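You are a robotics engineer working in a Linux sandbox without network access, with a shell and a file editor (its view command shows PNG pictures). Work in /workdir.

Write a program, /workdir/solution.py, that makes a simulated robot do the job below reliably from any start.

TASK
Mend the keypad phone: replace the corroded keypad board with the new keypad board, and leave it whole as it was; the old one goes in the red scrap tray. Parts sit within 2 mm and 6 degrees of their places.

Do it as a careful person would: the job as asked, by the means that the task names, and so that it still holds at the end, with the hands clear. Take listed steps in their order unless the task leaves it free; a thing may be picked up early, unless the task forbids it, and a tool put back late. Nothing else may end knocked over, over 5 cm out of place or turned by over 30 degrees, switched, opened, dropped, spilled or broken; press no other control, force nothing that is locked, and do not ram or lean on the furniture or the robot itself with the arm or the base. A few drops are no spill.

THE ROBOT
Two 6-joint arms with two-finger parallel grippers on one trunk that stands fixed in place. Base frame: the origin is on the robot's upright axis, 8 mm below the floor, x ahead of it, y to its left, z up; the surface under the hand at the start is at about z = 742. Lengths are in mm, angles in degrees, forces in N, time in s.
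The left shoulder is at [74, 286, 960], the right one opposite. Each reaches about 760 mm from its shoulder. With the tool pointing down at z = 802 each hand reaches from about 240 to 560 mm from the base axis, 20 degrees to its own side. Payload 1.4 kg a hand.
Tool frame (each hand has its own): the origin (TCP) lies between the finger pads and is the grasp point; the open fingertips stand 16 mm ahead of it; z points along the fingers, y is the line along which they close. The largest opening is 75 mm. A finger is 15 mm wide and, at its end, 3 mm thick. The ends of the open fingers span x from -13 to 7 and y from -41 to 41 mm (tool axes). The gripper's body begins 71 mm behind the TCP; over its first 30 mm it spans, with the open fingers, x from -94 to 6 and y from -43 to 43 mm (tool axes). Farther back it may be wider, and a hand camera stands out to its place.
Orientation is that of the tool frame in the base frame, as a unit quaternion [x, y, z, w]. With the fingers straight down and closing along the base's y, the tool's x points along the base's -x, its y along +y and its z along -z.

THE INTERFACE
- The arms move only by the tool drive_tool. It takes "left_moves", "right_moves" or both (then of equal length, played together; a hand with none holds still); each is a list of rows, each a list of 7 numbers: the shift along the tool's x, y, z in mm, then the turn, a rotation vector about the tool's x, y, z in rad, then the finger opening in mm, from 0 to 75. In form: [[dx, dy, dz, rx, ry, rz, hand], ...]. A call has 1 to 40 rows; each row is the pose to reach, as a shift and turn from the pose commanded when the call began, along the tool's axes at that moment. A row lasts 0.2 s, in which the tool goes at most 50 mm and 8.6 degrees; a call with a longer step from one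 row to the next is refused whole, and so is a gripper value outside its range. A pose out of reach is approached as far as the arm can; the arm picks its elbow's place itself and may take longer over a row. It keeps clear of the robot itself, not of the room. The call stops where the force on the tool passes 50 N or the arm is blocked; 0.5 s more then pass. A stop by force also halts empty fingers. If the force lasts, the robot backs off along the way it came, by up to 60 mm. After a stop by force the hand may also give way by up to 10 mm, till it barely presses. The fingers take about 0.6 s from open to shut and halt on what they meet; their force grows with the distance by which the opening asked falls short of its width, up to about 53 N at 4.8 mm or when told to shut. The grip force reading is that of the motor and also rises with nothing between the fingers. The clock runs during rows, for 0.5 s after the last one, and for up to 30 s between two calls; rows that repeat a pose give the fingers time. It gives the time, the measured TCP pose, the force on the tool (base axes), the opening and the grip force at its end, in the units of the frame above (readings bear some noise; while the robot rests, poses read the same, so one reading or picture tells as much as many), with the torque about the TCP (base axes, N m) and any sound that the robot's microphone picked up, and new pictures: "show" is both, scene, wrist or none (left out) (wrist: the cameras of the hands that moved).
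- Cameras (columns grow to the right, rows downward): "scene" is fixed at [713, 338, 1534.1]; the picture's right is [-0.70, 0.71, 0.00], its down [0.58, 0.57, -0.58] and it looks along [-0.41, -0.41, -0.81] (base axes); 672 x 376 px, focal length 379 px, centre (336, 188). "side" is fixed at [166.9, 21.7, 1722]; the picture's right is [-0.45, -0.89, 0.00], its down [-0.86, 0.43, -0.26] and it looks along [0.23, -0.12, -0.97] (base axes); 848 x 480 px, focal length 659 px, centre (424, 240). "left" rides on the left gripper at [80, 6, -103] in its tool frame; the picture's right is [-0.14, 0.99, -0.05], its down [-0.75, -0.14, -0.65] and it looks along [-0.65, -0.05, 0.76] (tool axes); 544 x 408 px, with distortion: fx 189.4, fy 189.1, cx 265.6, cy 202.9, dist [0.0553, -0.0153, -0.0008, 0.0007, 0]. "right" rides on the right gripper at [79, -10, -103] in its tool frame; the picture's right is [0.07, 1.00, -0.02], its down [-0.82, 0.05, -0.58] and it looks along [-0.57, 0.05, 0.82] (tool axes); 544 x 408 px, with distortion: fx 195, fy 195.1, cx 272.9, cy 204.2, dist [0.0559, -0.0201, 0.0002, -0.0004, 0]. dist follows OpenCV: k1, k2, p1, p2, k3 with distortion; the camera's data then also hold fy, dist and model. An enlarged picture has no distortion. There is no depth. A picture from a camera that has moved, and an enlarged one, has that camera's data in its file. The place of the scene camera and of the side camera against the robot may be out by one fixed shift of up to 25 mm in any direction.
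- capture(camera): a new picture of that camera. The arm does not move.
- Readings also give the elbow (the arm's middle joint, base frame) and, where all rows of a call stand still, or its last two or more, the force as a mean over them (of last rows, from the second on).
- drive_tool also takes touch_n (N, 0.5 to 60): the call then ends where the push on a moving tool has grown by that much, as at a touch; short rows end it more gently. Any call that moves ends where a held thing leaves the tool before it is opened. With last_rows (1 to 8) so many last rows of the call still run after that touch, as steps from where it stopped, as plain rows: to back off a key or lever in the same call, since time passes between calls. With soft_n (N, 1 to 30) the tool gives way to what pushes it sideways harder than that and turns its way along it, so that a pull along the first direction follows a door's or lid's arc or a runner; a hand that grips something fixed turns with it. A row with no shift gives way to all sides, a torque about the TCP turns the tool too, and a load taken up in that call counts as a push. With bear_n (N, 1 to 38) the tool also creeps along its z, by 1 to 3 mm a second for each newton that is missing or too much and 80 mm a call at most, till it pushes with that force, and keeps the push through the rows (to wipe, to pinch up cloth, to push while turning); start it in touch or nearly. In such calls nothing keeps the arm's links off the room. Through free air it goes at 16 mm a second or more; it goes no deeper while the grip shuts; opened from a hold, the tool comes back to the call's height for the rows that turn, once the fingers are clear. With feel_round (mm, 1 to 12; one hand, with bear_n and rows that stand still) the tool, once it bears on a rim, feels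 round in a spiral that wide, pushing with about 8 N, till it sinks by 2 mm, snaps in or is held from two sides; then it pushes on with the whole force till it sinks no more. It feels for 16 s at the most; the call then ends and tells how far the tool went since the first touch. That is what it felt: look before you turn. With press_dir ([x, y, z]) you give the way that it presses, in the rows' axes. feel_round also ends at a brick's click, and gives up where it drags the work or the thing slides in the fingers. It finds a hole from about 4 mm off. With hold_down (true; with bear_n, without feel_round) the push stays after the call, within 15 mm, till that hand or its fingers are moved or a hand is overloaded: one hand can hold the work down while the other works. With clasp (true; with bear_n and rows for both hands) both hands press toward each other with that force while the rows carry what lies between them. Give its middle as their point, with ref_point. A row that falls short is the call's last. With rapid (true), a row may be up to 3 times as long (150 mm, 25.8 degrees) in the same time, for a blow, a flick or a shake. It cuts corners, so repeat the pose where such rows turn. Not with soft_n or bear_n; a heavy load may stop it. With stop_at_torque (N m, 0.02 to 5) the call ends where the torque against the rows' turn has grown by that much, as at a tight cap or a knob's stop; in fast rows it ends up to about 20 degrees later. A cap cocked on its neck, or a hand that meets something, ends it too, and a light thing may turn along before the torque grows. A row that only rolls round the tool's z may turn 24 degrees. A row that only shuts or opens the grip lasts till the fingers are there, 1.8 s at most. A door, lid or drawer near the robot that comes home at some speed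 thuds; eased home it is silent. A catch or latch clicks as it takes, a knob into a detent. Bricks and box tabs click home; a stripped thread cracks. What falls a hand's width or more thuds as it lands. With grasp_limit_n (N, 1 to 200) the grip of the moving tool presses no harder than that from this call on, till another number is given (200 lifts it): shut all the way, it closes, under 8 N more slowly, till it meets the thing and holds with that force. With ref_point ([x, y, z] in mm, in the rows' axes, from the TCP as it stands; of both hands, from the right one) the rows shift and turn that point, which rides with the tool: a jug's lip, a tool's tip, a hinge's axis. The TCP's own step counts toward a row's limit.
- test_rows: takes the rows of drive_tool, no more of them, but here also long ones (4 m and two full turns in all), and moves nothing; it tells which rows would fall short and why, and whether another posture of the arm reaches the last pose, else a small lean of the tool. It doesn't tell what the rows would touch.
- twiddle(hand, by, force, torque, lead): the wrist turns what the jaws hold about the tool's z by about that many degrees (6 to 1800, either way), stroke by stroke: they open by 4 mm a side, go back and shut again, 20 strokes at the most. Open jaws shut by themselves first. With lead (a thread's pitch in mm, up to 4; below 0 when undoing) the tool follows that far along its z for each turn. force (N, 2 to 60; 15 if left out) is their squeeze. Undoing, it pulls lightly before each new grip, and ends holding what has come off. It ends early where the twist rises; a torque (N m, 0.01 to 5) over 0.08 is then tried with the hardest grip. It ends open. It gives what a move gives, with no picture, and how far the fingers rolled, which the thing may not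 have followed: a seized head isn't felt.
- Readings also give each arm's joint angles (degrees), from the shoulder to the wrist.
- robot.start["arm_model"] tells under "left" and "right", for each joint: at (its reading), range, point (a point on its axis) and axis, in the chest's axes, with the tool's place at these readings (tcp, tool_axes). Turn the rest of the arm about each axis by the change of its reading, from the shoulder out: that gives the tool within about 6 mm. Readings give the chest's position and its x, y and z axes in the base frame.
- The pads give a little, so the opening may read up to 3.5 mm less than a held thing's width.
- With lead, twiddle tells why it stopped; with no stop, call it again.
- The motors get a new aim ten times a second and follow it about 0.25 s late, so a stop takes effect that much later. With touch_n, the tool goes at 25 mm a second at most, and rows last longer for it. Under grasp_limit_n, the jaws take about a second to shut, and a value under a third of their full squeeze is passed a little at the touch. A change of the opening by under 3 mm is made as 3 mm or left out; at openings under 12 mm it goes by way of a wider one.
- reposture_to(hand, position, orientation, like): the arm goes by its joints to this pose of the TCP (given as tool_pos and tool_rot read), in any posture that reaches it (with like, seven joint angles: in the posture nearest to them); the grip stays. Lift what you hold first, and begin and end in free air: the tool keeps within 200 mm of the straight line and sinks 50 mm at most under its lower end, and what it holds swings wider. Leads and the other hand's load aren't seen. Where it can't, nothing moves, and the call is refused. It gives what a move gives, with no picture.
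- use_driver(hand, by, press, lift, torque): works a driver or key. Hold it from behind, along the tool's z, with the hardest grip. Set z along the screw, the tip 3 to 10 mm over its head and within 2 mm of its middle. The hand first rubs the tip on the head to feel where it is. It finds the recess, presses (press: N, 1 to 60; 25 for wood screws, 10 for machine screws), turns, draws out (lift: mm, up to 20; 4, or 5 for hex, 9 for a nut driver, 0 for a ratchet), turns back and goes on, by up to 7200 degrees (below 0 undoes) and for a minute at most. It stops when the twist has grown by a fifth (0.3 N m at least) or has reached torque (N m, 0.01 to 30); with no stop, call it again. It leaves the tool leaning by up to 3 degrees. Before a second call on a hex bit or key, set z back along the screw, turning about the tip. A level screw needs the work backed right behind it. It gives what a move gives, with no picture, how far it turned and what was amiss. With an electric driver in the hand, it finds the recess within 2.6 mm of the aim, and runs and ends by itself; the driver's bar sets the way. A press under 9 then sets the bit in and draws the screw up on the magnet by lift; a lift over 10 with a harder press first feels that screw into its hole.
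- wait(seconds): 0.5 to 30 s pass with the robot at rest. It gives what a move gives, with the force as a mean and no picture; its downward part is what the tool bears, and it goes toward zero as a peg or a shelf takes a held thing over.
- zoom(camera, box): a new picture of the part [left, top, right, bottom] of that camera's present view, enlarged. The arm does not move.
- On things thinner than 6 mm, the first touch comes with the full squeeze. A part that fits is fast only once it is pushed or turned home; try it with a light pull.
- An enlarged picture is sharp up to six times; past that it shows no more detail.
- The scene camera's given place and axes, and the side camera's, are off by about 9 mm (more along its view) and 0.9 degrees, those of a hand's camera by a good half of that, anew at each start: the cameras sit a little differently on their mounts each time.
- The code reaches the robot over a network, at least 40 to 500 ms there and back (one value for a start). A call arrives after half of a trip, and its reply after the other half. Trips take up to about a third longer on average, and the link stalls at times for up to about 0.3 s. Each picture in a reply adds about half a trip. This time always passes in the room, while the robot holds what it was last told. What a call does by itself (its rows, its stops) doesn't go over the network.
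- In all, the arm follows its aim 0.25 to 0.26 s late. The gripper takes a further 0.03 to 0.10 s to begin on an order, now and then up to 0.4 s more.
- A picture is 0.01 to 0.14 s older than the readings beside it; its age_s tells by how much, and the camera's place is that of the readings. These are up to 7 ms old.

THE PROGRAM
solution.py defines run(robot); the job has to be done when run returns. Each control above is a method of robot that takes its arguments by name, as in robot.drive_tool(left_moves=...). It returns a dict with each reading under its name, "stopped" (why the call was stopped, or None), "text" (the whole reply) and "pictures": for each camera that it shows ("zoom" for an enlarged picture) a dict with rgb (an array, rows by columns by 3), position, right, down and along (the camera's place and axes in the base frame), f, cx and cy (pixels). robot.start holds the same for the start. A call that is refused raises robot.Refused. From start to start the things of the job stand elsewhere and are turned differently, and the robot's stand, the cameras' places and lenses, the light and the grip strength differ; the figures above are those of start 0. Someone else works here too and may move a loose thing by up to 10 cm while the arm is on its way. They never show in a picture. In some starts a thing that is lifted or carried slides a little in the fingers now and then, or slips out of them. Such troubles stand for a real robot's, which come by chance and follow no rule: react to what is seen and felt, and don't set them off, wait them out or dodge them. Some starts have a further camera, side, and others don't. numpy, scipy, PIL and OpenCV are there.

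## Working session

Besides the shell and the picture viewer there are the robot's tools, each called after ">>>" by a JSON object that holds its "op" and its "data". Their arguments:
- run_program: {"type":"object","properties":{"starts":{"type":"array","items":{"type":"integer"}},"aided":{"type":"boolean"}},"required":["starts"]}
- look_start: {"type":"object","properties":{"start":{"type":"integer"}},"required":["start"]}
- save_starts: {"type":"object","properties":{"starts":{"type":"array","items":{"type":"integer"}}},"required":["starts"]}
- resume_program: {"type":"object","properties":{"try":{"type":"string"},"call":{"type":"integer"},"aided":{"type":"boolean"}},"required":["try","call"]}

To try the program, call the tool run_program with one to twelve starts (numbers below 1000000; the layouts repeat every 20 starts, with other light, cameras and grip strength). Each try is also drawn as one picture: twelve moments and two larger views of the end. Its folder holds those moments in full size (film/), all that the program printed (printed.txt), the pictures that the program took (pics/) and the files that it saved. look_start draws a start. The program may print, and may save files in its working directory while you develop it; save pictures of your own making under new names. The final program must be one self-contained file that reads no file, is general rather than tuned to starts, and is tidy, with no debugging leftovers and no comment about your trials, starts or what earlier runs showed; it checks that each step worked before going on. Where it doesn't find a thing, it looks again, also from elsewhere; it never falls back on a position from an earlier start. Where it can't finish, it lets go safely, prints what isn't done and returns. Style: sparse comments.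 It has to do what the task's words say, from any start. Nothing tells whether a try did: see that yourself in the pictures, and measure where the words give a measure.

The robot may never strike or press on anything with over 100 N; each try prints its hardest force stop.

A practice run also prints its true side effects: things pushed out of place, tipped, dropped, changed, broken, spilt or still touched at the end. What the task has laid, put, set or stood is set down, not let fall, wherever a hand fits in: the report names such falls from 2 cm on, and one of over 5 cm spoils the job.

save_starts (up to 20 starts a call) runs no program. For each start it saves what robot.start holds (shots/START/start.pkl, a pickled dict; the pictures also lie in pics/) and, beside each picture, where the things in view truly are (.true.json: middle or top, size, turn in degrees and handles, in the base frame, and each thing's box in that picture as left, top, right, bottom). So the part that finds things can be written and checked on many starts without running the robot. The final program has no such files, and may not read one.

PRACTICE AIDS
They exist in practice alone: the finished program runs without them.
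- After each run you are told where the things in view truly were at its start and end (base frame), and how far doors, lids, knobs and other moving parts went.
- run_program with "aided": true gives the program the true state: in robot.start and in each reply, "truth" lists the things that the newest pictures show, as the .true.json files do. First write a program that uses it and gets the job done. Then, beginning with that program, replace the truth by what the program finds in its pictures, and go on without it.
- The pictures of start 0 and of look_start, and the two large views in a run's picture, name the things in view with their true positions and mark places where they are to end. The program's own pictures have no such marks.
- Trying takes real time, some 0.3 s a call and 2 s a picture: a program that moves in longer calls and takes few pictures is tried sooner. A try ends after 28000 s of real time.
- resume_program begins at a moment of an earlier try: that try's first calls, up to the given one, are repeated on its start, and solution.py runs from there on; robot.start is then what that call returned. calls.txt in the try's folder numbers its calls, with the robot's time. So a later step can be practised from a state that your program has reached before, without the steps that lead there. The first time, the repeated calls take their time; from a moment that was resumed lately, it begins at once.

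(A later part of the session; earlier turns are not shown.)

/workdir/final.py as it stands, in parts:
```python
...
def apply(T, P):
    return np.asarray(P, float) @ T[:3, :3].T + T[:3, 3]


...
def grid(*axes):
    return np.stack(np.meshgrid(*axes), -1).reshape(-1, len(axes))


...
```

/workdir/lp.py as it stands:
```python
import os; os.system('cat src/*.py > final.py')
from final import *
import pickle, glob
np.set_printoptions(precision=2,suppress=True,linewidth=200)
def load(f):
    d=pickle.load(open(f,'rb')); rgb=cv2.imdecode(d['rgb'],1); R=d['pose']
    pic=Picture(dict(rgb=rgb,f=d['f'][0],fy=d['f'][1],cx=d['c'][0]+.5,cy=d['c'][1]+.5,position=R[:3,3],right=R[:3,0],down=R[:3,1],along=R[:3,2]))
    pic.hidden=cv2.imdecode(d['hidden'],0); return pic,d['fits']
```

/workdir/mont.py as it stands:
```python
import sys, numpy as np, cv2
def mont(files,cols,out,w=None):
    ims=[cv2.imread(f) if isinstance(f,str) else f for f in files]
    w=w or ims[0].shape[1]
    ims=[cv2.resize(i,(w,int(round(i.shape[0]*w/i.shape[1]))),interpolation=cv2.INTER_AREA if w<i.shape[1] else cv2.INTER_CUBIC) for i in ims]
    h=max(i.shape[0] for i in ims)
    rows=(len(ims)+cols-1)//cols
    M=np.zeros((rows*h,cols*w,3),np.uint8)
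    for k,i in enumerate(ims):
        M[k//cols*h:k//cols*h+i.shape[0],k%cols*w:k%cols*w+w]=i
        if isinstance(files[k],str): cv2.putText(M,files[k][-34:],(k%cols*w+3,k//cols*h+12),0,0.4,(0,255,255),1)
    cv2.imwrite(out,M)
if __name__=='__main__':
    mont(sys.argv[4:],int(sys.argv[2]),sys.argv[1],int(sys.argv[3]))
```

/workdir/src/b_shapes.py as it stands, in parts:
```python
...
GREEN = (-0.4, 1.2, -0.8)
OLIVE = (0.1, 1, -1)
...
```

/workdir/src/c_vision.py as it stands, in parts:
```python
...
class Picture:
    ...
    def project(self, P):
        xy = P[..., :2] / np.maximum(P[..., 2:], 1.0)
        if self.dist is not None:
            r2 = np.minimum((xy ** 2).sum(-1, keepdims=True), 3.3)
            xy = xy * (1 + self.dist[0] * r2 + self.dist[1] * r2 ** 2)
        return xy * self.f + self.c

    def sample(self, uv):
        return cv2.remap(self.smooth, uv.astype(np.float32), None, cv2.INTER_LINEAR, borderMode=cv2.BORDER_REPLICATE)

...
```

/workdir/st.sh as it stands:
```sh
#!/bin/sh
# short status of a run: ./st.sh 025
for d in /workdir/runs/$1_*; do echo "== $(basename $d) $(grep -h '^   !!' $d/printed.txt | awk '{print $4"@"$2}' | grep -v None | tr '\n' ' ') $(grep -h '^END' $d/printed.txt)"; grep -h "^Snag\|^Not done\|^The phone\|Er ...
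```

>>> {"op": "run_program", "data": {"starts": [12,4,0,1,5,6]}}

```text
start 12: the program ran to its end; ended at 543 s after 206 calls; force stops 0; side effects: none; picture: runs/026_start12/film.png
truly, at the start (base frame, mm): new keypad board middle [484.0, -292.0, 740.0], turned -101.0 degrees; grey rubber keypad middle [352.0, -21.0, 758.0], turned -96.0 degrees; small phone display middle [396.0, -25.0, 757.0], turned -96.0 degrees; black back shell middle [374.0, -23.0, 747.0], turned -96.0 degrees; orange front cover middle [374.0, -23.0, 753.0], turned -96.0 degrees; scrap top [431.0, 319.0, 734.0], turned -113.0 degrees; narrow board rest middle [486.0, -293.0, 734.0], turned -76.0 degrees; leaflet middle [613.0, -21.0, 858.0], turned -100.0 degrees; red scrap tray middle [431.0, 319.0, 742.0], turned -113.0 degrees
truly, at the end (base frame, mm): new keypad board middle [375.0, -23.0, 748.0], turned -96.0 degrees; white mid frame middle [374.0, -23.0, 753.0], turned -96.0 degrees; grey rubber keypad middle [351.0, -21.0, 758.0], turned -96.0 degrees; small phone display middle [397.0, -25.0, 757.0], turned -96.0 degrees; gold earpiece middle [424.0, -29.0, 757.0], turned -96.0 degrees; black back shell middle [374.0, -23.0, 746.0], turned -96.0 degrees; orange front cover middle [374.0, -23.0, 753.0], turned -97.0 degrees; corroded keypad board middle [431.0, 320.0, 736.0], turned -113.0 degrees; scrap top [431.0, 319.0, 734.0], turned -113.0 degrees; red scrap tray middle [431.0, 319.0, 742.0], turned -113.0 degrees; narrow board rest middle [486.0, -293.0, 734.0], turned -76.0 degrees; coiled cable middle [413.0, 679.0, 901.0]; privacy film pack middle [54.0, -673.0, 639.0], turned -6.0 degrees
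truly, parts that move: bottom right small parts cabinet drawer slides from 0 (shut) to 125 (open) mm: 0 at the start, 0 to 0 on the way, 0 at the end; third right small parts cabinet drawer slides from 0 (shut) to 125 (open) mm: 0 at the start, 0 to 0 on the way, 0 at the end
 t0.1)
     in holder front cover [-0.2 -0.2  0.9 -0.   0.1 -0.1] [0.4 1. ]
    go r (380.0,-22.3,780.3 y-5.3 t0.0) err [-0.1 -0.2 -0.3] [0.  0.1 0.1] short -0.3 F [ 0.2 -0.2 -0.3] se e77
    go r (380.0,-22.3,775.3 y-5.3 t0.0) err [1.2 0.7 3. ] [-0.3 -0.1  0.3] short 3.0 F [ 0.2  1.1 -0.2] seto e77
   !! 529 right snap None [-0.3  0.7 25.2]
   bear right 26 [-0.3  0.7 25.2]
   bear right 0 [0.9 0.  0.3]
    go r (380.0,-22.3,789.3 y-5.3 t0.0) err [ 0.5  0.2 -0.5] [-0.1  0.2  0.1] short -0.4 F [-0.2  0.1 -0.7] se e76
   fingers 75 74.7
   v064 r phone holder r 4 q 0.99 [ 0.4 -0.2 -0.1  0.2  0.1 -0.2] (375.5,-22.1,736.8 y-5.5 t0.2)
   v064 r front cover r 4 q 0.95 [ 0.1  0.1 -0.9 -0.1 -0.1 -0.4] (375.0,-21.9,743.4 y-5.8 t0.2)
     in holder front cover [-0.1 -0.1  0.  -0.2 -0.  -0.5] [0.7 0.1]
The phone is mended and the corroded board is in the scrap tray.
    go r (250.0,-400.0,918.8 y0.0 t0.0) err [-1.5  1.7 -5.1] [-0.2  0.6  0.3] short -5.1 F [-0.6  1.2 -1.1]  e121
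END t 543 cpu 8

start 4: the program ran to its end; ended at 531 s after 212 calls; force stops 0; side effects: none; picture: runs/026_start4/film.png
truly, at the start (base frame, mm): new keypad board middle [321.0, -403.0, 753.0], turned -95.0 degrees; grey rubber keypad middle [269.0, -70.0, 772.0], turned -95.0 degrees; small phone display middle [314.0, -74.0, 770.0], turned -95.0 degrees; black back shell middle [292.0, -72.0, 760.0], turned -95.0 degrees; orange front cover middle [292.0, -72.0, 767.0], turned -95.0 degrees; scrap top [400.0, 220.0, 747.0], turned -148.0 degrees; leaflet middle [516.0, -99.0, 870.0], turned -102.0 degrees; narrow board rest middle [327.0, -401.0, 748.0], turned -95.0 degrees; red scrap tray middle [400.0, 220.0, 755.0], turned -148.0 degrees
truly, at the end (base frame, mm): new keypad board middle [293.0, -72.0, 762.0], turned -95.0 degrees; white mid frame middle [292.0, -72.0, 766.0], turned -95.0 degrees; grey rubber keypad middle [270.0, -70.0, 772.0], turned -95.0 degrees; small phone display middle [315.0, -74.0, 770.0], turned -95.0 degrees; gold earpiece middle [343.0, -77.0, 770.0], turned -95.0 degrees; black back shell middle [292.0, -72.0, 760.0], turned -95.0 degrees; orange front cover middle [292.0, -72.0, 767.0], turned -95.0 degrees; corroded keypad board middle [404.0, 220.0, 749.0], turned -148.0 degrees; scrap top [400.0, 220.0, 747.0], turned -148.0 degrees; narrow board rest middle [327.0, -401.0, 748.0], turned -95.0 degrees; coiled cable middle [347.0, 634.0, 915.0]; red scrap tray middle [400.0, 220.0, 755.0], turned -148.0 degrees; bottom right small parts cabinet drawer middle [537.0, 644.0, 937.0], slid to 0.0 (shut 0.0, open 125.0); third right small parts cabinet drawer middle [537.0, 644.0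, 1010.0], slid to 0.0 (shut 0.0, open 125.0); second right small parts cabinet drawer middle [537.0, 644.0, 1083.0], slid to 0.0 (shut 0.0, open 125.0); leaflet middle [517.0, -99.0, 870.0], turned -102.0 degrees
truly, parts that move: bottom right small parts cabinet drawer slides from 0 (shut) to 125 (open) mm: 0 at the start, 0 to 0 on the way, 0 at the end; third right small parts cabinet drawer slides from 0 (shut) to 125 (open) mm: 0 at the start, 0 to 0 on the way, 0 at the end; second right small parts cabinet drawer slides from 0 (shut) to 125 (open) mm: 0 at the start, 0 to 0 on the way, 0 at the end
0.2)
     in holder front cover [-0.4 -0.1  1.1 -0.1  0.2  0.2] [0.6 1.3]
    go r (287.4,-77.0,788.5 y-5.3 t0.0) err [ 0.1 -0.6  0.4] [ 0.1 -0.2 -0.2] short 0.4 F [-1.3 -1.2 -0.3] se e111
    go r (287.4,-77.0,783.5 y-5.3 t0.0) err [1.  1.2 2.7] [-0.3  0.  -0.1] short 2.8 F [ 1.2 -1.1  4.1] seto e110
   !! 518 right snap None [-0.5 -0.2 22.4]
   bear right 26 [-0.5 -0.2 22.4]
   bear right 0 [0.5 0.6 2. ]
    go r (287.4,-77.0,797.5 y-5.3 t0.0) err [ 0.3 -0.5 -0.1] [-0.   0.   0.2] short -0.1 F [0.2 1.6 0.6] se e110
   fingers 75 74.9
   v067 r phone holder r 4 q 0.99 [ 0.2  0.5 -0.1  0.1  0.1  0.1] (282.6,-76.1,744.9 y-5.1 t0.1)
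   v067 r front cover r 4 q 0.94 [ 0.1 -0.1 -0.8 -0.3 -0.1 -0.4] (282.1,-76.8,751.7 y-5.5 t0.4)
     in holder front cover [-0.3 -0.2  0.2 -0.4  0.1 -0.2] [0.6 0.5]
The phone is mended and the corroded board is in the scrap tray.
    go r (250.0,-400.0,927.0 y0.0 t0.0) err [-1.3  0.4 -0.5] [ 0.1 -0.1  0.4] short -0.5 F [-1.5  1.  -0.6]  e117
END t 531 cpu 9

start 0: the program ran to its end; ended at 623 s after 256 calls; force stops 0; side effects: none; picture: runs/026_start0/film.png
truly, at the start (base frame, mm): new keypad board middle [394.0, -358.0, 752.0], turned 97.0 degrees; grey rubber keypad middle [374.0, -99.0, 772.0], turned -101.0 degrees; small phone display middle [420.0, -108.0, 770.0], turned -101.0 degrees; black back shell middle [398.0, -104.0, 759.0], turned -101.0 degrees; orange front cover middle [398.0, -104.0, 766.0], turned -101.0 degrees; scrap top [499.0, 174.0, 746.0], turned -106.0 degrees; narrow board rest middle [389.0, -360.0, 746.0], turned -90.0 degrees; red scrap tray middle [499.0, 174.0, 755.0], turned -106.0 degrees; leaflet middle [632.0, -152.0, 877.0], turned -102.0 degrees
truly, at the end (base frame, mm): white mid frame middle [398.0, -104.0, 766.0], turned -101.0 degrees; grey rubber keypad middle [375.0, -99.0, 772.0], turned -101.0 degrees; small phone display middle [420.0, -109.0, 770.0], turned -101.0 degrees; gold earpiece middle [449.0, -114.0, 770.0], turned -102.0 degrees; black back shell middle [398.0, -104.0, 759.0], turned -101.0 degrees; orange front cover middle [398.0, -104.0, 766.0], turned -101.0 degrees; corroded keypad board middle [501.0, 174.0, 748.0], turned -106.0 degrees; scrap top [498.0, 175.0, 746.0], turned -106.0 degrees; narrow board rest middle [389.0, -360.0, 746.0], turned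 -90.0 degrees; red scrap tray middle [498.0, 175.0, 755.0], turned -106.0 degrees
8.3 t0.1)
     in holder front cover [ 0.4  0.2  1.2 -0.   0.1  0.2] [0.6 1.2]
    go r (413.9,-88.5,791.0 y-8.5 t0.0) err [0.4 1.5 0.5] [ 0.  -0.1 -0.2] short 0.5 F [-1.9 -1.  -0.2] se e79
   !! 608 right snap None [-3.  -1.4  0.2]
    go r (413.9,-88.5,786.0 y-8.5 t0.0) err [1.2 1.2 1.9] [-0.4 -0.3  0.1] short 1.7 F [-3.  -1.4  0.2] seto e79
   bear right 16 [-1.   0.1 15.2]
   bear right 0 [1.5 0.2 1.2]
    go r (413.9,-88.5,800.0 y-8.5 t0.0) err [-0.  -0.7 -0.2] [-0.1  0.   0. ] short -0.2 F [ 0.3  0.  -0.6] se e79
   fingers 75 75.0
   v077 r phone holder r 4 q 0.99 [-0.3  0.2  0.   0.  -0.   0. ] (408.7,-87.5,746.8 y-8.5 t0.0)
   v077 r front cover r 4 q 0.90 [-0.4 -0.2 -1.  -0.2  0.  -0.3] (408.9,-87.8,753.6 y-8.6 t0.2)
     in holder front cover [-0.1 -0.   0.2 -0.2  0.1 -0.1] [0.2 0.3]
The phone is mended and the corroded board is in the scrap tray.
    go r (250.0,-400.0,928.8 y0.0 t0.0) err [-2.6  1.6 -4.4] [0.1 0.6 0.4] short -4.2 F [-0.6  0.2 -1.4]  e119
END t 623 cpu 10

start 1: the program ran to its end; ended at 798 s after 641 calls; force stops 0; side effects: none; picture: runs/026_start1/film.png
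truly, at the start (base frame, mm): new keypad board middle [455.0, -299.0, 746.0], turned -54.0 degrees; grey rubber keypad middle [370.0, 7.0, 764.0], turned -91.0 degrees; small phone display middle [415.0, 6.0, 762.0], turned -91.0 degrees; black back shell middle [393.0, 7.0, 753.0], turned -91.0 degrees; orange front cover middle [393.0, 7.0, 759.0], turned -91.0 degrees; scrap top [437.0, 322.0, 740.0], turned -70.0 degrees; red scrap tray middle [437.0, 322.0, 749.0], turned -70.0 degrees; narrow board rest middle [459.0, -298.0, 740.0], turned -48.0 degrees; leaflet middle [694.0, 16.0, 875.0], turned -89.0 degrees
truly, at the end (base frame, mm): new keypad board middle [455.0, -299.0, 746.0], turned -54.0 degrees; white mid frame middle [328.0, -97.0, 739.0], turned -91.0 degrees; grey rubber keypad middle [305.0, -97.0, 745.0], turned -90.0 degrees; small phone display middle [350.0, -97.0, 743.0], turned -90.0 degrees; gold earpiece middle [378.0, -97.0, 743.0], turned -91.0 degrees; black back shell middle [393.0, 7.0, 753.0], turned -91.0 degrees; orange front cover middle [391.0, 111.0, 745.0], turned -90.0 degrees; corroded keypad board middle [445.0, 324.0, 742.0], turned -70.0 degrees; scrap top [437.0, 322.0, 740.0], turned -70.0 degrees; red scrap tray middle [437.0, 322.0, 749.0], turned -70.0 degrees; narrow board rest middle [459.0, -298.0, 740.0], turned -48.0 degrees; privacy film pack middle [136.0, -671.0, 644.0], turned -1.0 degrees; screen glass pack middle [131.0, -702.0, 646.0], turned -2.0 degrees
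0.3  0. ]  e103
> spot right corroded board t 793
   v229 r corroded board r 14 q 0.84 [ 3.  -0.8 -4.5 -0.6 -0.4  0.4] (470.3,-297.1,737.6 y36.8 t0.7)
   v229 r corroded board r 14 q 0.50 [-3.1  0.9 -4.7  0.7  0.4  0.4] (470.4,-297.1,737.4 y-143.2 t0.8)
   v230 r corroded board r 14 q 0.05 [ -0.2  -0.9  -1.6  -2.7   2.1 -16.3] (499.7,293.7,740.4 y31.5 t3.4)
   v230 r corroded board r 14 q 0.08 [ 1.9 -1.  -1.4 -1.5 -0.4 -8. ] (497.1,293.7,740.7 y-140.2 t1.5)
   v231 r corroded board r 14 q 0.15 [-4.6  4.7 -3.9  1.4 -0.9 -1.4] (759.0,197.5,738.2 y27.6 t1.7)
   v231 r corroded board r 14 q 0.20 [ 5.  -4.3 -3.3 -1.2  1.3 -1.8] (758.9,196.9,738.8 y-152.7 t1.7)
Snag: the corroded board isn't found.
> empty_hands t 793
Not done: putting the corroded board in the tray, fitting the new board, putting the frame back, putting the cover back, pressing the cover home.
    go r (250.0,-400.0,926.1 y0.0 t0.0) err [ 3.8  1.4 -0.7] [ 0.1 -0.1  0.1] short -0.7 F [ 1.8  0.  -0.4]  e118
END t 798 cpu 30

start 5: the program ran to its end; ended at 683 s after 252 calls; force stops 0; side effects: none; picture: runs/026_start5/film.png
truly, at the start (base frame, mm): new keypad board middle [520.0, -190.0, 736.0], turned -75.0 degrees; grey rubber keypad middle [457.0, -71.0, 754.0], turned -79.0 degrees; small phone display middle [500.0, -63.0, 752.0], turned -79.0 degrees; black back shell middle [479.0, -67.0, 742.0], turned -79.0 degrees; orange front cover middle [479.0, -67.0, 749.0], turned -79.0 degrees; scrap top [517.0, 303.0, 730.0], turned -95.0 degrees; red scrap tray middle [517.0, 303.0, 738.0], turned -95.0 degrees; narrow board rest middle [515.0, -192.0, 730.0], turned -45.0 degrees; leaflet middle [751.0, -25.0, 858.0], turned -77.0 degrees
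truly, at the end (base frame, mm): new keypad board middle [480.0, -67.0, 744.0], turned -79.0 degrees; white mid frame middle [480.0, -67.0, 748.0], turned -79.0 degrees; grey rubber keypad middle [458.0, -71.0, 754.0], turned -79.0 degrees; small phone display middle [501.0, -63.0, 752.0], turned -79.0 degrees; gold earpiece middle [527.0, -58.0, 752.0], turned -79.0 degrees; black back shell middle [479.0, -67.0, 742.0], turned -79.0 degrees; orange front cover middle [479.0, -67.0, 749.0], turned -80.0 degrees; corroded keypad board middle [519.0, 303.0, 732.0], turned -95.0 degrees; scrap top [517.0, 303.0, 730.0], turned -95.0 degrees; red scrap tray middle [517.0, 303.0, 738.0], turned -95.0 degrees; narrow board rest middle [515.0, -192.0, 730.0], turned -45.0 degrees; bottom right small parts cabinet drawer middle [520.0, 688.0, 920.0], slid to 0.0 (shut 0.0, open 125.0); third right small parts cabinet drawer middle [520.0, 688.0, 993.0], slid to 0.0 (shut 0.0, open 125.0); second right small parts cabinet drawer middle [520.0, 688.0, 1066.0], slid to 0.0 (shut 0.0, open 125.0); top drawer middle [356.0, 805.0, 770.0], slid to 0.0 (shut 0.0, open 475.0)
truly, parts that move: bottom right small parts cabinet drawer slides from 0 (shut) to 125 (open) mm: 0 at the start, 0 to 0 on the way, 0 at the end; second right small parts cabinet drawer slides from 0 (shut) to 125 (open) mm: 0 at the start, 0 to 0 on the way, 0 at the end; top drawer slides from 0 (shut) to 475 (open) mm: 0 at the start, 0 to 0 on the way, 0 at the end; third right small parts cabinet drawer slides from 0 (shut) to 125 (open) mm: 0 at the start, 0 to 0 on the way, 0 at the end
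9.6 y10.2 t0.3)
     in holder front cover [-0.3  0.1  1.3  0.3 -0.  -0.2] [0.5 1.5]
    go r (489.5,-67.1,775.3 y10.3 t5.0) err [-0.7  0.3 -1.2] [0.1 0.1 0.1] short -1.2 F [ 0.8 -0.4  0. ] se e47
    go r (489.5,-67.1,770.3 y10.3 t5.0) err [1.6 0.1 3.6] [-0.3 -0.3 -0.1] short 3.6 F [3.5 2.1 0.7] seto e47
   !! 668 right snap None [-0.6 -0.2 23.2]
   bear right 26 [-0.6 -0.2 23.2]
   bear right 0 [1.5 0.  2.9]
    go r (489.5,-67.1,784.3 y10.3 t5.0) err [0.9 0.7 0.5] [-0.2 -0.2 -0.1] short 0.5 F [2.  0.8 0.7] se e46
   fingers 75 75.0
   v085 r phone holder r 4 q 0.99 [ 0.3 -1.8  0.2  0.  -0.1 -0.2] (486.0,-69.5,732.3 y10.1 t0.1)
   v085 r front cover r 4 q 0.96 [ 0.3 -0.1 -1.2 -0.3  0.  -0.1] (485.3,-67.7,738.5 y10.1 t0.0)
     in holder front cover [-0.   0.1  0.1 -0.  -0.  -0.3] [0.4 0.1]
The phone is mended and the corroded board is in the scrap tray.
    go r (250.0,-400.0,914.1 y0.0 t0.0) err [ 2.2  0.7 -0.6] [ 0.4 -0.2  0.3] short -0.6 F [ 1.3 -0.2  0.4]  e122
END t 683 cpu 11

start 6: the program ran to its end; ended at 590 s after 216 calls; force stops 0; side effects: none; picture: runs/026_start6/film.png
truly, at the start (base frame, mm): new keypad board middle [479.0, -320.0, 752.0], turned 113.0 degrees; grey rubber keypad middle [299.0, -40.0, 770.0], turned -96.0 degrees; small phone display middle [342.0, -45.0, 768.0], turned -96.0 degrees; black back shell middle [321.0, -43.0, 759.0], turned -96.0 degrees; orange front cover middle [321.0, -43.0, 765.0], turned -96.0 degrees; scrap top [452.0, 287.0, 747.0], turned -102.0 degrees; narrow board rest middle [475.0, -318.0, 747.0], turned -93.0 degrees; leaflet middle [577.0, -57.0, 872.0], turned -102.0 degrees; red scrap tray middle [452.0, 287.0, 755.0], turned -102.0 degrees
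truly, at the end (base frame, mm): new keypad board middle [321.0, -43.0, 760.0], turned -96.0 degrees; white mid frame middle [321.0, -43.0, 765.0], turned -96.0 degrees; grey rubber keypad middle [299.0, -40.0, 770.0], turned -96.0 degrees; small phone display middle [342.0, -45.0, 768.0], turned -95.0 degrees; gold earpiece middle [368.0, -47.0, 768.0], turned -96.0 degrees; black back shell middle [321.0, -43.0, 759.0], turned -96.0 degrees; orange front cover middle [321.0, -43.0, 765.0], turned -96.0 degrees; corroded keypad board middle [455.0, 290.0, 748.0], turned -102.0 degrees; scrap top [452.0, 293.0, 747.0], turned -101.0 degrees; narrow board rest middle [475.0, -318.0, 747.0], turned -93.0 degrees; red scrap tray middle [452.0, 293.0, 755.0], turned -101.0 degrees; coiled cable middle [417.0, 711.0, 914.0]; bottom right small parts cabinet drawer middle [573.0, 670.0, 937.0], slid to 0.0 (shut 0.0, open 125.0)
truly, parts that move: bottom right small parts cabinet drawer slides from 0 (shut) to 125 (open) mm: 0 at the start, 0 to 0 on the way, 0 at the end; third right small parts cabinet drawer slides from 0 (shut) to 125 (open) mm: 0 at the start, 0 to 0 on the way, 0 at the end
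6.6 t0.2)
     in holder front cover [-0.5  0.2  1.3  0.2  0.  -0.2] [0.7 1.4]
    go r (336.6,-51.5,791.3 y-6.4 t0.0) err [-0.5 -0.3 -0.1] [ 0.3  0.1 -0.3] short -0.1 F [-1.3 -1.7  0.1] se e96
    go r (336.6,-51.5,786.3 y-6.4 t0.0) err [1.9 1.9 3. ] [-0.6 -0.3  0.3] short 3.0 F [1.  0.5 0.6] seto e96
   !! 576 right snap None [-0.8 -0.4 25.1]
   bear right 26 [-0.8 -0.4 25.1]
   bear right 0 [1.4 0.2 1.5]
    go r (336.6,-51.5,800.3 y-6.4 t0.0) err [ 0.3  0.7 -0.8] [-0.3 -0.  -0.1] short -0.8 F [ 0.4  0.6 -0.3] se e95
   fingers 75 75.0
   v067 r phone holder r 4 q 0.99 [-0.2  0.5  0.3 -0.1  0.  -0. ] (331.5,-50.5,749.0 y-6.4 t0.1)
   v067 r front cover r 4 q 0.96 [ 0.4 -0.2 -1.1 -0.4 -0.1 -0.2] (331.5,-50.9,755.1 y-6.8 t0.2)
     in holder front cover [-0.1  0.   0.2 -0.1 -0.1 -0.4] [0.5 0.3]
The phone is mended and the corroded board is in the scrap tray.
    go r (250.0,-400.0,930.7 y0.0 t0.0) err [-2.5  0.4 -2.9] [0.1 0.5 0.4] short -2.9 F [ 1.4  0.1 -0.4]  e119
END t 590 cpu 9
```

```bash
cd /workdir && mkdir -p bak && cp -r src bak/src026; ./st.sh 026; grep -h "> keys" runs/026*/printed.txt; grep -n -m1 -B22 -A14 "^Snag" runs/026_start1/printed.txt | cut -c1-150
```

```text
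== 026_start0 pop@113 snap@608  END t 623 cpu 10
      1 Snag: the holder isn't seen.
      1 Snag: the right arm stopped: stopped in row 16 (right hand): the held thing left the tool; the commanded pose is now the measured one.
      1 Snag: the right arm stopped: stopped in row 11 (right hand): the held thing left the tool; the commanded pose is now the measured one.
      1 Snag: the grip on the new board is 0.0 mm wide.
      1 The phone is mended and the corroded board is in the scrap tray.
== 026_start1 pop@123  END t 798 cpu 30
      1 Snag: the holder isn't seen.
      1 Snag: the corroded board isn't seen in the hand.
      5 Snag: the corroded board isn't found.
      1 Not done: putting the corroded board in the tray, fitting the new board, putting the frame back, putting the cover back, pressing the cover home.
== 026_start12 pop@118 snap@120 pop@124 snap@529  END t 543 cpu 8
      1 The phone is mended and the corroded board is in the scrap tray.
== 026_start4 pop@106 snap@518  END t 531 cpu 9
      1 The phone is mended and the corroded board is in the scrap tray.
== 026_start5 pop@171 snap@668  END t 683 cpu 11
      1 The phone is mended and the corroded board is in the scrap tray.
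== 026_start6 pop@122 snap@576  END t 590 cpu 9
      1 The phone is mended and the corroded board is in the scrap tray.
> keys False q 0.96 [-0.1 -0.6  0.3 -2.9  0.2 -1.1] cover [-0.4  1.3 12.  -3.   0.3 -0.3]
> keys False q 0.96 [-0.5  0.6 -0.5 -1.2 -1.   0.2] cover [-0.6  0.4  7.7 -1.2 -1.   0. ]
> keys False q 0.96 [-0.2  0.  -0.7 -0.3 -0.4 -0.3] cover [-1.8 -0.2  7.2 -0.3 -0.4 -0.1]
> keys False q 0.73 [ 0.6 -1.  -0.6  0.6 -0.2  0.2] cover [-0.5  1.4  9.7  0.6 -0.2  0.1]
> keys False q 0.91 [ 1.3 -0.4 -0.5 -0.2 -0.8 -0.3] cover [ 0.4 -0.4  9.  -0.2 -0.9 -0.2]
> keys False q 0.96 [-0.5  0.3 -0.2  0.4 -0.2  0.2] cover [-0.4 -0.3  9.   0.4 -0.2  0.3]
67-    go r (363.4,1.8,777.2 y-35.5 t55.0) err [-0.  -0.7  3.5] [-0.2 -0.1  0.1] short 3.5 F [0.1 0.4 1.5] to e138
68-   bear right 14 [-1.9 -1.  14.1]
69-   fingers 0 50.5
70-   !! 123 left pop None [-6.8  5.1 -1.6]
71-    go l (440.0,13.8,777.5 y0.2 t0.6) err [-2.1 -0.3 -3. ] [ 0.2  0.2 -0.1] short -3.0 F [-6.8  5.1 -1.6] to e49
72-    go l (440.0,13.8,777.5 y0.2 t0.6) err [-1.2 -0.4 -2.2] [ 0.3 -0.  -0.2] short -2.2 F [-3.   1.4 -1.2] to e49
73-   bear right 0 [-0.9 -0.4  0.7]
74-    go r (388.1,-156.7,876.0 y0.3 t10.0) err [-0.6  0.1  1.5] [-0.5 -0.1  0.6] short 1.4 F [-0.6 -1.3 -0.6]  e100
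75-    go r (250.0,-400.0,926.1 y0.0 t0.0) err [ 1.5  1.5 -3. ] [-0.2  0.3  0.2] short -2.9 F [ 0.1  0.4 -0.5]  e119
76-    go l (440.0,13.8,781.5 y0.2 t0.6) err [-1.   0.7 -1.3] [-0.  -0.  -0.1] short -1.3 F [-5.   3.  -0.8] shto e49
77-   v016 l front cover r 4 q 0.90 [ 0.5 -0.1 -1.  -0.8 -1.2 -0.1] (397.3,13.9,758.3 y0.4 t1.6)
78-   v016 l phone holder r 4 q 0.50 [-0.   0.2  0.1 -0.   0.  -0. ] (397.9,13.6,744.2 y0.3 t0.1)
79-   v016 l phone holder r 25 q 0.50 [-0.   0.2  0.1 -0.   0.  -0. ] (397.9,13.6,744.2 y0.3 t0.1)
80-   v016 l phone holder r 12 q 0.50 [-0.   0.2  0.1 -0.   0.  -0. ] (397.9,13.6,744.2 y0.3 t0.1)
81-     in holder front cover [-0.6  0.4  7.7 -1.2 -1.   0. ] [0.8 9.3]
82-> keys False q 0.96 [-0.5  0.6 -0.5 -1.2 -1.   0.2] cover [-0.6  0.4  7.7 -1.2 -1.   0. ]
83-    go l (439.0,14.2,794.4 y0.3 t0.6) err [-1.8  0.9 -5.2] [-0.3  0.5 -0.1] short -5.2 F [-0.5  0.  -0.7] shto e48
84-    go l (437.2,15.2,802.7 y0.4 t0.1) err [ 0.5 -1.6  3.5] [ 0.2 -0.2 -0. ] short 3.5 F [-1.5  0.6 -0.3] se e46
85-   v017 l front cover r 4 q 0.80 [ 0.  -0.  -0.1 -0.1  0.1 -0. ] (395.9,13.0,784.3 y0.5 t1.4)
86-   v017 l phone holder r 4 q 0.00 [ 0. -0. -0. -0. -0.  0.] (397.9,13.4,744.1 y0.3 t0.0)
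87-   v017 l phone holder r 25 q 0.00 [ 0. -0. -0. -0. -0.  0.] (397.9,13.4,744.1 y0.3 t0.0)
88-   v017 l phone holder r 12 q 0.00 [ 0. -0. -0. -0. -0.  0.] (397.9,13.4,744.1 y0.3 t0.0)
89:Snag: the holder isn't seen.
90-> empty_hands t 149
91-> put_on_table left (392.3,118.3,736.1 y0.5 t0.0) t 150
92-    go l (434.4,118.4,775.5 y0.5 t1.1) err [-1.   0.8 -2.3] [-0.3  0.3 -0.1] short -2.3 F [-1.9  0.4 -0.5] se e75
93-   v018 l front cover r 4 q 0.87 [-0.2 -0.1  0.3 -0.4 -0.  -0.1] (391.0,119.1,752.2 y0.5 t0.3)
94-    go l (434.6,118.4,755.2 y0.5 t1.5) err [-0.2 -1.1  2.1] [ 0.6 -0.1 -0.1] short 2.1 F [ 0.1 -0.1 -0.2] seto e76
95-    go l (434.6,118.4,751.2 y0.5 t1.5) err [ 1.4 -2.1  6.1] [ 0.7 -0.1  0.1] short 6.1 F [ 1.6 -0.6  3.1] seto e75
96-    go l (434.6,118.4,756.3 y0.5 t1.5) err [ 0.2 -0.5  1.3] [0.5 0.  0.2] short 1.3 F [-1.6  1.   0.4] tose e75
97-   fingers 62.5 62.3
98-    go l (434.6,117.8,806.1 y0.2 t1.3) err [-1.3  0.6 -2.9] [-0.1  0.2  0.1] short -2.9 F [ 1.7  0.  -0.6] se e73
99-   v019 l front cover r 4 q 0.94 [ 0.4 -0.6  0.3 -0.5  0.1  0. ] (392.9,117.2,736.8 y0.3 t1.0)
100-> take_off front cover t 176
101-> take_off mid frame t 176
102-> pick mid frame left 0 0 t 176
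103-    go l (398.9,13.4,797.5 y0.3 t0.0) err [-1.5 -0.5 -1.3] [-0.   0.1  0.3] short -1.3 F [ 2.4 -1.8 -0.6] se e65
```

```bash
cd /workdir && grep -n -m1 -B14 -A14 "isn't seen in the hand" runs/026_start1/printed.txt | cut -c1-140; grep -n -B5 -A16 "^Snag: the right arm\|^Snag: the grip" runs/026_start0/printed.txt | cut -c1-140
```

```text
137-   v027 l phone holder r 4 q 0.99 [-1.1 -1.4 -0.1  0.  -0.1 -0.2] (396.7,11.9,744.0 y0.1 t0.1)
138-   v027 l corroded board r 4 q 0.92 [-0.  -0.  -0.   0.1 -0.1 -0. ] (397.8,13.5,753.1 y0.3 t0.5)
139-     in holder corroded board [-0.1  0.2  0.3 -0.4  0.2 -0. ] [0.2 0.6]
140-    go l (398.7,13.5,767.8 y0.3 t0.0) err [-1.  -0.6 -0. ] [ 0.1  0.  -0.1] short -0.0 F [-2.4  1.7 -0.2] se e67
141-   fingers 0 41.0
142-    go l (398.4,14.0,781.6 y0.4 t0.1) err [-0.8  1.4 -2.9] [-0.2  0.3 -0.1] short -2.9 F [-3.   1.7  0.1] shto e67
143-    go l (397.6,15.4,786.8 y0.5 t0.5) err [-0.5  1.7 -1.4] [ 0.   0.2 -0.1] short -1.4 F [-0.4  1.5 -0.3] se e67
144-   v028 l corroded board r 4 q 0.92 [0.4 0.6 1.2 0.3 1.4 0.2] (396.7,17.3,770.9 y0.7 t2.2)
145-   v028 l phone holder r 4 q 0.97 [ 0.9  1.2 -0.1 -0.   0.3  0.2] (398.7,14.6,744.0 y0.6 t0.3)
146-     in holder corroded board [-2.1  2.7 18.1  0.1  1.9  0.1] [ 3.6 19.9]
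147-> put_in_tray left (436.9,331.1,739.6 y20.6 t0.0) t 256
148-    go l (436.8,330.9,790.1 y20.5 t1.6) err [-0.8 -1.8 -1.3] [ 0.2  0.2 -0.1] short -1.3 F [ 2.1  0.  -1.1] se e91
149-   v029 l corroded board r 4 q 0.34 [ 0.6 -0.1 -1.8  0.2 -3.2  0.2] (436.7,329.4,772.5 y20.9 t2.9)
150-   v029 l corroded board r 14 q 0.33 [-3.7  2.8  3.5 -3.  -1.2 -4.4] (431.6,330.6,777.8 y16.3 t3.3)
151:Snag: the corroded board isn't seen in the hand.
152-> empty_hands t 264
153-    go l (435.8,329.5,750.6 y20.7 t1.4) err [4.7 1.  7.5] [ 0.3 -1.2 -0. ] short 7.5 F [-1.2 -0.1  1.4] to e93
154-   fingers 53.0 53.2
155-    go l (438.8,330.0,806.1 y20.7 t2.2) err [-0.9 -0.6  0.6] [ 0.1  0.1 -0.1] short 0.6 F [-0.7 -0.2 -0.3] se e90
156-   v030 l corroded board r 4 q 0.21 [ 1.9 -0.2 -4.3  0.5  0.5 -0. ] (442.8,331.1,739.2 y20.8 t0.5)
157-   v030 l corroded board r 14 q 0.24 [-8.5  8.8 14.9  0.4 -2.9 -2.5] (429.5,335.9,758.2 y18.3 t3.9)
158-> scrap corroded board t 276
159-> search corroded board t 276
160-    go l (437.2,330.7,922.1 y0.3 t0.0) err [ 0.8  3.2 -7.8] [-0.1  0.8 -0.8] short -7.8 F [ 0.3  0.3 -0.9]  e71
161-> spot left corroded board t 279
162-   v031 l corroded board r 14 q 0.25 [ 8.7  5.3 -7.9 -2.   0.8 -0.7] (402.5,121.6,734.1 y-0.7 t2.1)
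163-   v031 l corroded board r 14 q 0.36 [ -3.8 -14.5   4.2   0.1   2.1   1.3] (397.5,130.7,746.3 y-178.7 t2.1)
164-    go l (250.0,400.0,926.1 y0.0 t0.0) err [2.4 0.1 1.2] [-0.2  0.1 -0.1] short 1.2 F [1.1 0.3 0.3]  e118
165-    go r (437.9,-305.1,922.1 y0.3 t0.0) err [ 1.6 -3.2  3. ] [-0.3 -0.9  0.1] short 2.7 F [-2.7 -1.5 -1. ]  e72
196-   fingers 0 42.6
197-    go r (300.6,-285.5,789.9 y81.3 t0.3) err [0.4 0.8 0.5] [ 0.1 -0.1  0.1] short 0.5 F [-0.5  0.2 -1.1] se e136
198-   v041 r new board r 4 q 0.98 [ 0.8  0.9 -0.  -0.1 -0.1 -0.4] (300.8,-284.8,774.3 y81.0 t0.1)
199-> put_in_phone right (409.0,-87.8,756.0 y-8.5 t0.0) t 375
200-   !! 378 right None stopped in row 16 (right hand): the held thing left the tool; the commanded pose is now the measured one [-2.6 -0.6
201:Snag: the right arm stopped: stopped in row 16 (right hand): the held thing left the tool; the commanded pose is now the measured one.
202-> empty_hands t 378
203-   fingers 12.0 12.0
204-    go r (395.2,-119.9,808.8 y5.8 t0.7) err [-1.2 -0.8 -1.7] [0.2 0.1 0.2] short -1.6 F [ 0.8 -0.2  0.2] se e89
205-> install new board t 386
206-> search new board t 386
207-    go r (396.3,-119.9,924.8 y-8.5 t0.0) err [-3.5  1.1 -8.9] [ 0.3  1.  -1. ] short -8.6 F [ 0.2  0.4 -0.5]  e74
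208-> spot right new board t 389
209-   v042 r new board r 14 q 0.82 [ 1.8  4.6 -4.1  0.  -0.2 -0.1] (502.3,196.0,740.7 y-13.6 t0.2)
210-   v042 r new board r 14 q 0.38 [-1.7 -4.1 -3.6  0.1 -0.1  0.3] (502.1,195.4,741.2 y166.8 t0.1)
211-   v043 r new board r 14 q 0.99 [-2.2  3.7 11.9 -5.   2.1 -0.6] (379.6,-152.5,756.7 y19.4 t5.4)
212-   v043 r new board r 14 q 0.16 [ 6.  -4.9 17.7 -4.5  0.5 -0. ] (375.6,-152.7,762.5 y-159.9 t4.5)
213-> pick new board right 0 0 t 389
214-    go r (380.6,-150.8,797.8 y19.4 t5.4) err [-1.3 -0.6  0.2] [ 0.   0.1 -0.2] short 0.2 F [-0.4  0.4  0.1] se e93
215-   v044 r phone holder r 4 q 0.97 [-1.  -1.  -0.2 -0.2 -0.   0. ] (407.8,-88.7,746.6 y-8.5 t0.2)
216-   v044 r new board r 4 q 0.93 [-0.1  1.7  0.4  0.5  0.3  0. ] (378.9,-150.9,756.9 y19.4 t5.1)
217-    go r (380.0,-149.3,777.5 y19.4 t5.1) err [0.8 0.3 0.4] [-0.1 -0.  -0.1] short 0.3 F [ 0.3 -0.4 -0.1] se e94
--
222-    go r (380.3,-149.9,788.9 y19.5 t5.6) err [ 0.4 -0.3  0. ] [-0.   0.1 -0. ] short 0.1 F [-0.2  0.   0.7] se e93
223-   v046 r new board r 4 q 0.96 [-0.1 -0.7  0.4 -0.5  0.2 -0.2] (379.4,-151.9,774.2 y19.3 t5.7)
224-   v046 r phone holder r 4 q 0.96 [ 0.1  0.5  0.   0.1 -0.   0. ] (409.1,-87.3,746.8 y-8.5 t0.1)
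225-> put_in_phone right (409.0,-87.8,756.0 y-8.5 t0.0) t 410
226-   !! 413 right None stopped in row 11 (right hand): the held thing left the tool; the commanded pose is now the measured one [0.3 0.2 0
227:Snag: the right arm stopped: stopped in row 11 (right hand): the held thing left the tool; the commanded pose is now the measured one.
228-> empty_hands t 413
229-   fingers 12.0 12.0
230-    go r (412.7,-91.5,808.8 y-8.3 t0.7) err [-1.  -1.6 -2.6] [0.3 0.4 0. ] short -2.4 F [ 0.1  1.1 -1.1] se e80
231-> install new board t 420
232-> search new board t 420
233-    go r (412.0,-91.3,925.3 y-8.5 t5.0) err [-1.  -1.8 -7.3] [ 0.1  1.3 -0.1] short -6.9 F [-0.4 -0.2 -0.8]  e69
234-> spot right new board t 423
235-   v047 r new board r 14 q 0.81 [ 1.1  2.7 -2.9  0.4 -0.4 -0.8] (503.5,197.5,741.9 y-13.3 t0.6)
236-   v047 r new board r 14 q 0.37 [-1.  -2.1 -2.4 -0.3  0.1 -0.5] (503.3,197.0,742.4 y167.0 t0.3)
237-   v048 r new board r 14 q 0.94 [ -5.9  -0.6  16.3 -22.1  -0.6   0.5] (411.6,-95.7,761.1 y-8.3 t22.1)
238-   v048 r new board r 14 q 0.18 [-3.1  0.4  2.5  2.4  0.   0.6] (420.6,-97.0,747.3 y171.7 t2.4)
239-> pick new board right 0 0 t 423
240-    go r (413.3,-90.4,801.2 y-8.3 t22.1) err [-0.3  0.4 -0.4] [-0.   0.   0.1] short -0.4 F [ 2.9  1.6 -0.9] se e52
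241-   v049 r phone holder r 4 q 0.95 [-3.5 -1.7  3.3  0.1  0.2  0.3] (405.2,-89.0,750.1 y-8.2 t0.2)
242-   v049 r new board r 4 q 0.98 [-3.2 -0.4  0.1 -0.5  0.5  0.1] (408.4,-95.6,761.3 y-8.4 t22.6)
243-     in holder new board [  0.6  -7.8   5.3 -22.6  -0.1   0. ] [ 9.5 13.4]
--
249-   v051 r phone holder r 4 q 0.97 [-0.3  0.4 -0.1 -0.   0.   0. ] (408.7,-87.3,746.7 y-8.5 t0.0)
250-   v051 r new board r 4 q 0.98 [ 0.   0.  -0.   0.1  0.   0. ] (408.4,-95.6,761.2 y-8.4 t22.5)
251-     in holder new board [  0.6  -7.8   5.2 -22.5  -0.1   0. ] [ 9.5 13.3]
252-    go r (410.2,-90.2,774.8 y-8.4 t22.5) err [1.5 1.4 5.4] [-0.5 -0.6  0.1] short 5.1 F [-0.8  0.2  1.4] seto e56
253-   fingers 0 0.0
254:Snag: the grip on the new board is 0.0 mm wide.
255-> empty_hands t 446
256-   fingers 12.0 12.0
257-    go r (411.8,-88.9,808.8 y-8.3 t21.9) err [0.3 1.1 1.2] [-0.1 -0.1 -0.1] short 1.1 F [ 3.1  3.  -0.7] se e53
258-> install new board t 454
259-> pick new board right 0 0 t 454
260-    go r (410.2,-90.2,801.3 y-8.4 t22.5) err [-0.2 -0.7 -0.5] [ 0.1 -0.  -0.1] short -0.5 F [1.8 1.2 0. ] se e53
261-   v052 r phone holder r 4 q 0.94 [-0.3 -0.   0.4  0.1 -0.   0.2] (408.6,-87.8,747.2 y-8.3 t0.1)
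262-   v052 r new board r 4 q 0.98 [ 0.  -0.   0.  -0.1  0.  -0. ] (408.4,-95.6,761.2 y-8.5 t22.6)
263-     in holder new board [  0.6  -7.8   5.2 -22.6  -0.1   0. ] [ 9.5 13.4]
264-    go r (410.2,-90.2,780.8 y-8.5 t22.6) err [0.3 0.4 2.5] [-0.2 -0.2  0. ] short 2.4 F [-1.1 -0.8 -0.1] se e55
265-   v053 r phone holder r 4 q 0.97 [-0.2  0.4 -0.4 -0.1  0.  -0. ] (408.8,-87.4,746.4 y-8.5 t0.1)
266-   v053 r new board r 4 q 0.99 [-0.  0.  0.  0. -0.  0.] (408.4,-95.6,761.2 y-8.4 t22.6)
267-     in holder new board [  0.6  -7.8   5.2 -22.6  -0.1   0. ] [ 9.5 13.4]
268-    go r (410.2,-90.2,774.8 y-8.4 t22.6) err [1.2 1.3 5.4] [-0.3 -0.2  0. ] short 5.2 F [2.6 1.2 3. ] seto e55
269-   fingers 0 42.6
270-    go r (411.1,-89.3,785.5 y-8.4 t22.4) err [-0.3 -0.2 -2.2] [0.  0.2 0.3] short -2.1 F [-1.5 -2.3  0.1] shto e55
```

```bash
cd /workdir && python3 mont.py view/a.png 3 640 runs/026_start1/v017.jpg runs/026_start1/v028.jpg runs/026_start1/v029.jpg runs/026_start1/v030.jpg runs/026_start0/v044.jpg runs/026_start0/v051.jpg; python3 - <<'E'
from lp import *
for f in ['026_start1/v027','026_start1/v029','026_start1/v030']:
    pic,fits=load(f'runs/{f}.pkl')
    fs=[x for x in fits if abs(x[0][0,1]+21.3)<.01]
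    T=fs[0][-2]
    def col(P): return np.median(pic.sample(pic.project(apply(T,P))[None])[0],axis=0)
    xs=np.linspace(-45,-5,12)
    a=col(grid(xs,[-19,19],[3.2])); b=col(grid(xs,[-24,24],[0])); c=col(grid([12,15,20],[-10,0,10],[3.3])); d=col(grid([38,41],[6,9],[3.3]))
    print(f,a,b,c,d)
    for tone in (OLIVE,(0,1.1,-1),GREEN): print('    ',tone,[round(float((np.log(a+14)-np.log(o+14))@tone),2) for o in(b,c,d)])
E
```

```text
026_start1/v027 [91.46 91.77 52.79] [34.43 33.77 34.09] [118.46 114.22 107.55] [48.07 46.01 46.36]
     (0.1, 1, -1) [0.54, 0.38, 0.52]
     (0, 1.1, -1) [0.55, 0.39, 0.52]
     (-0.4, 1.2, -0.8) [0.38, 0.34, 0.39]
026_start1/v029 [93.21 93.87 55.5 ] [145.31  50.26  20.03] [112.97 108.88 100.87] [45.06 42.34 40.04]
     (0.1, 1, -1) [-0.24, 0.36, 0.46]
     (0, 1.1, -1) [-0.14, 0.36, 0.46]
     (-0.4, 1.2, -0.8) [0.21, 0.31, 0.34]
026_start1/v030 [91.55 90.71 53.62] [156.06  54.6   24.4 ] [150.8  143.3  131.46] [49.58 44.9  45.76]
     (0.1, 1, -1) [-0.19, 0.31, 0.5]
     (0, 1.1, -1) [-0.1, 0.32, 0.51]
     (-0.4, 1.2, -0.8) [0.25, 0.3, 0.39]
```

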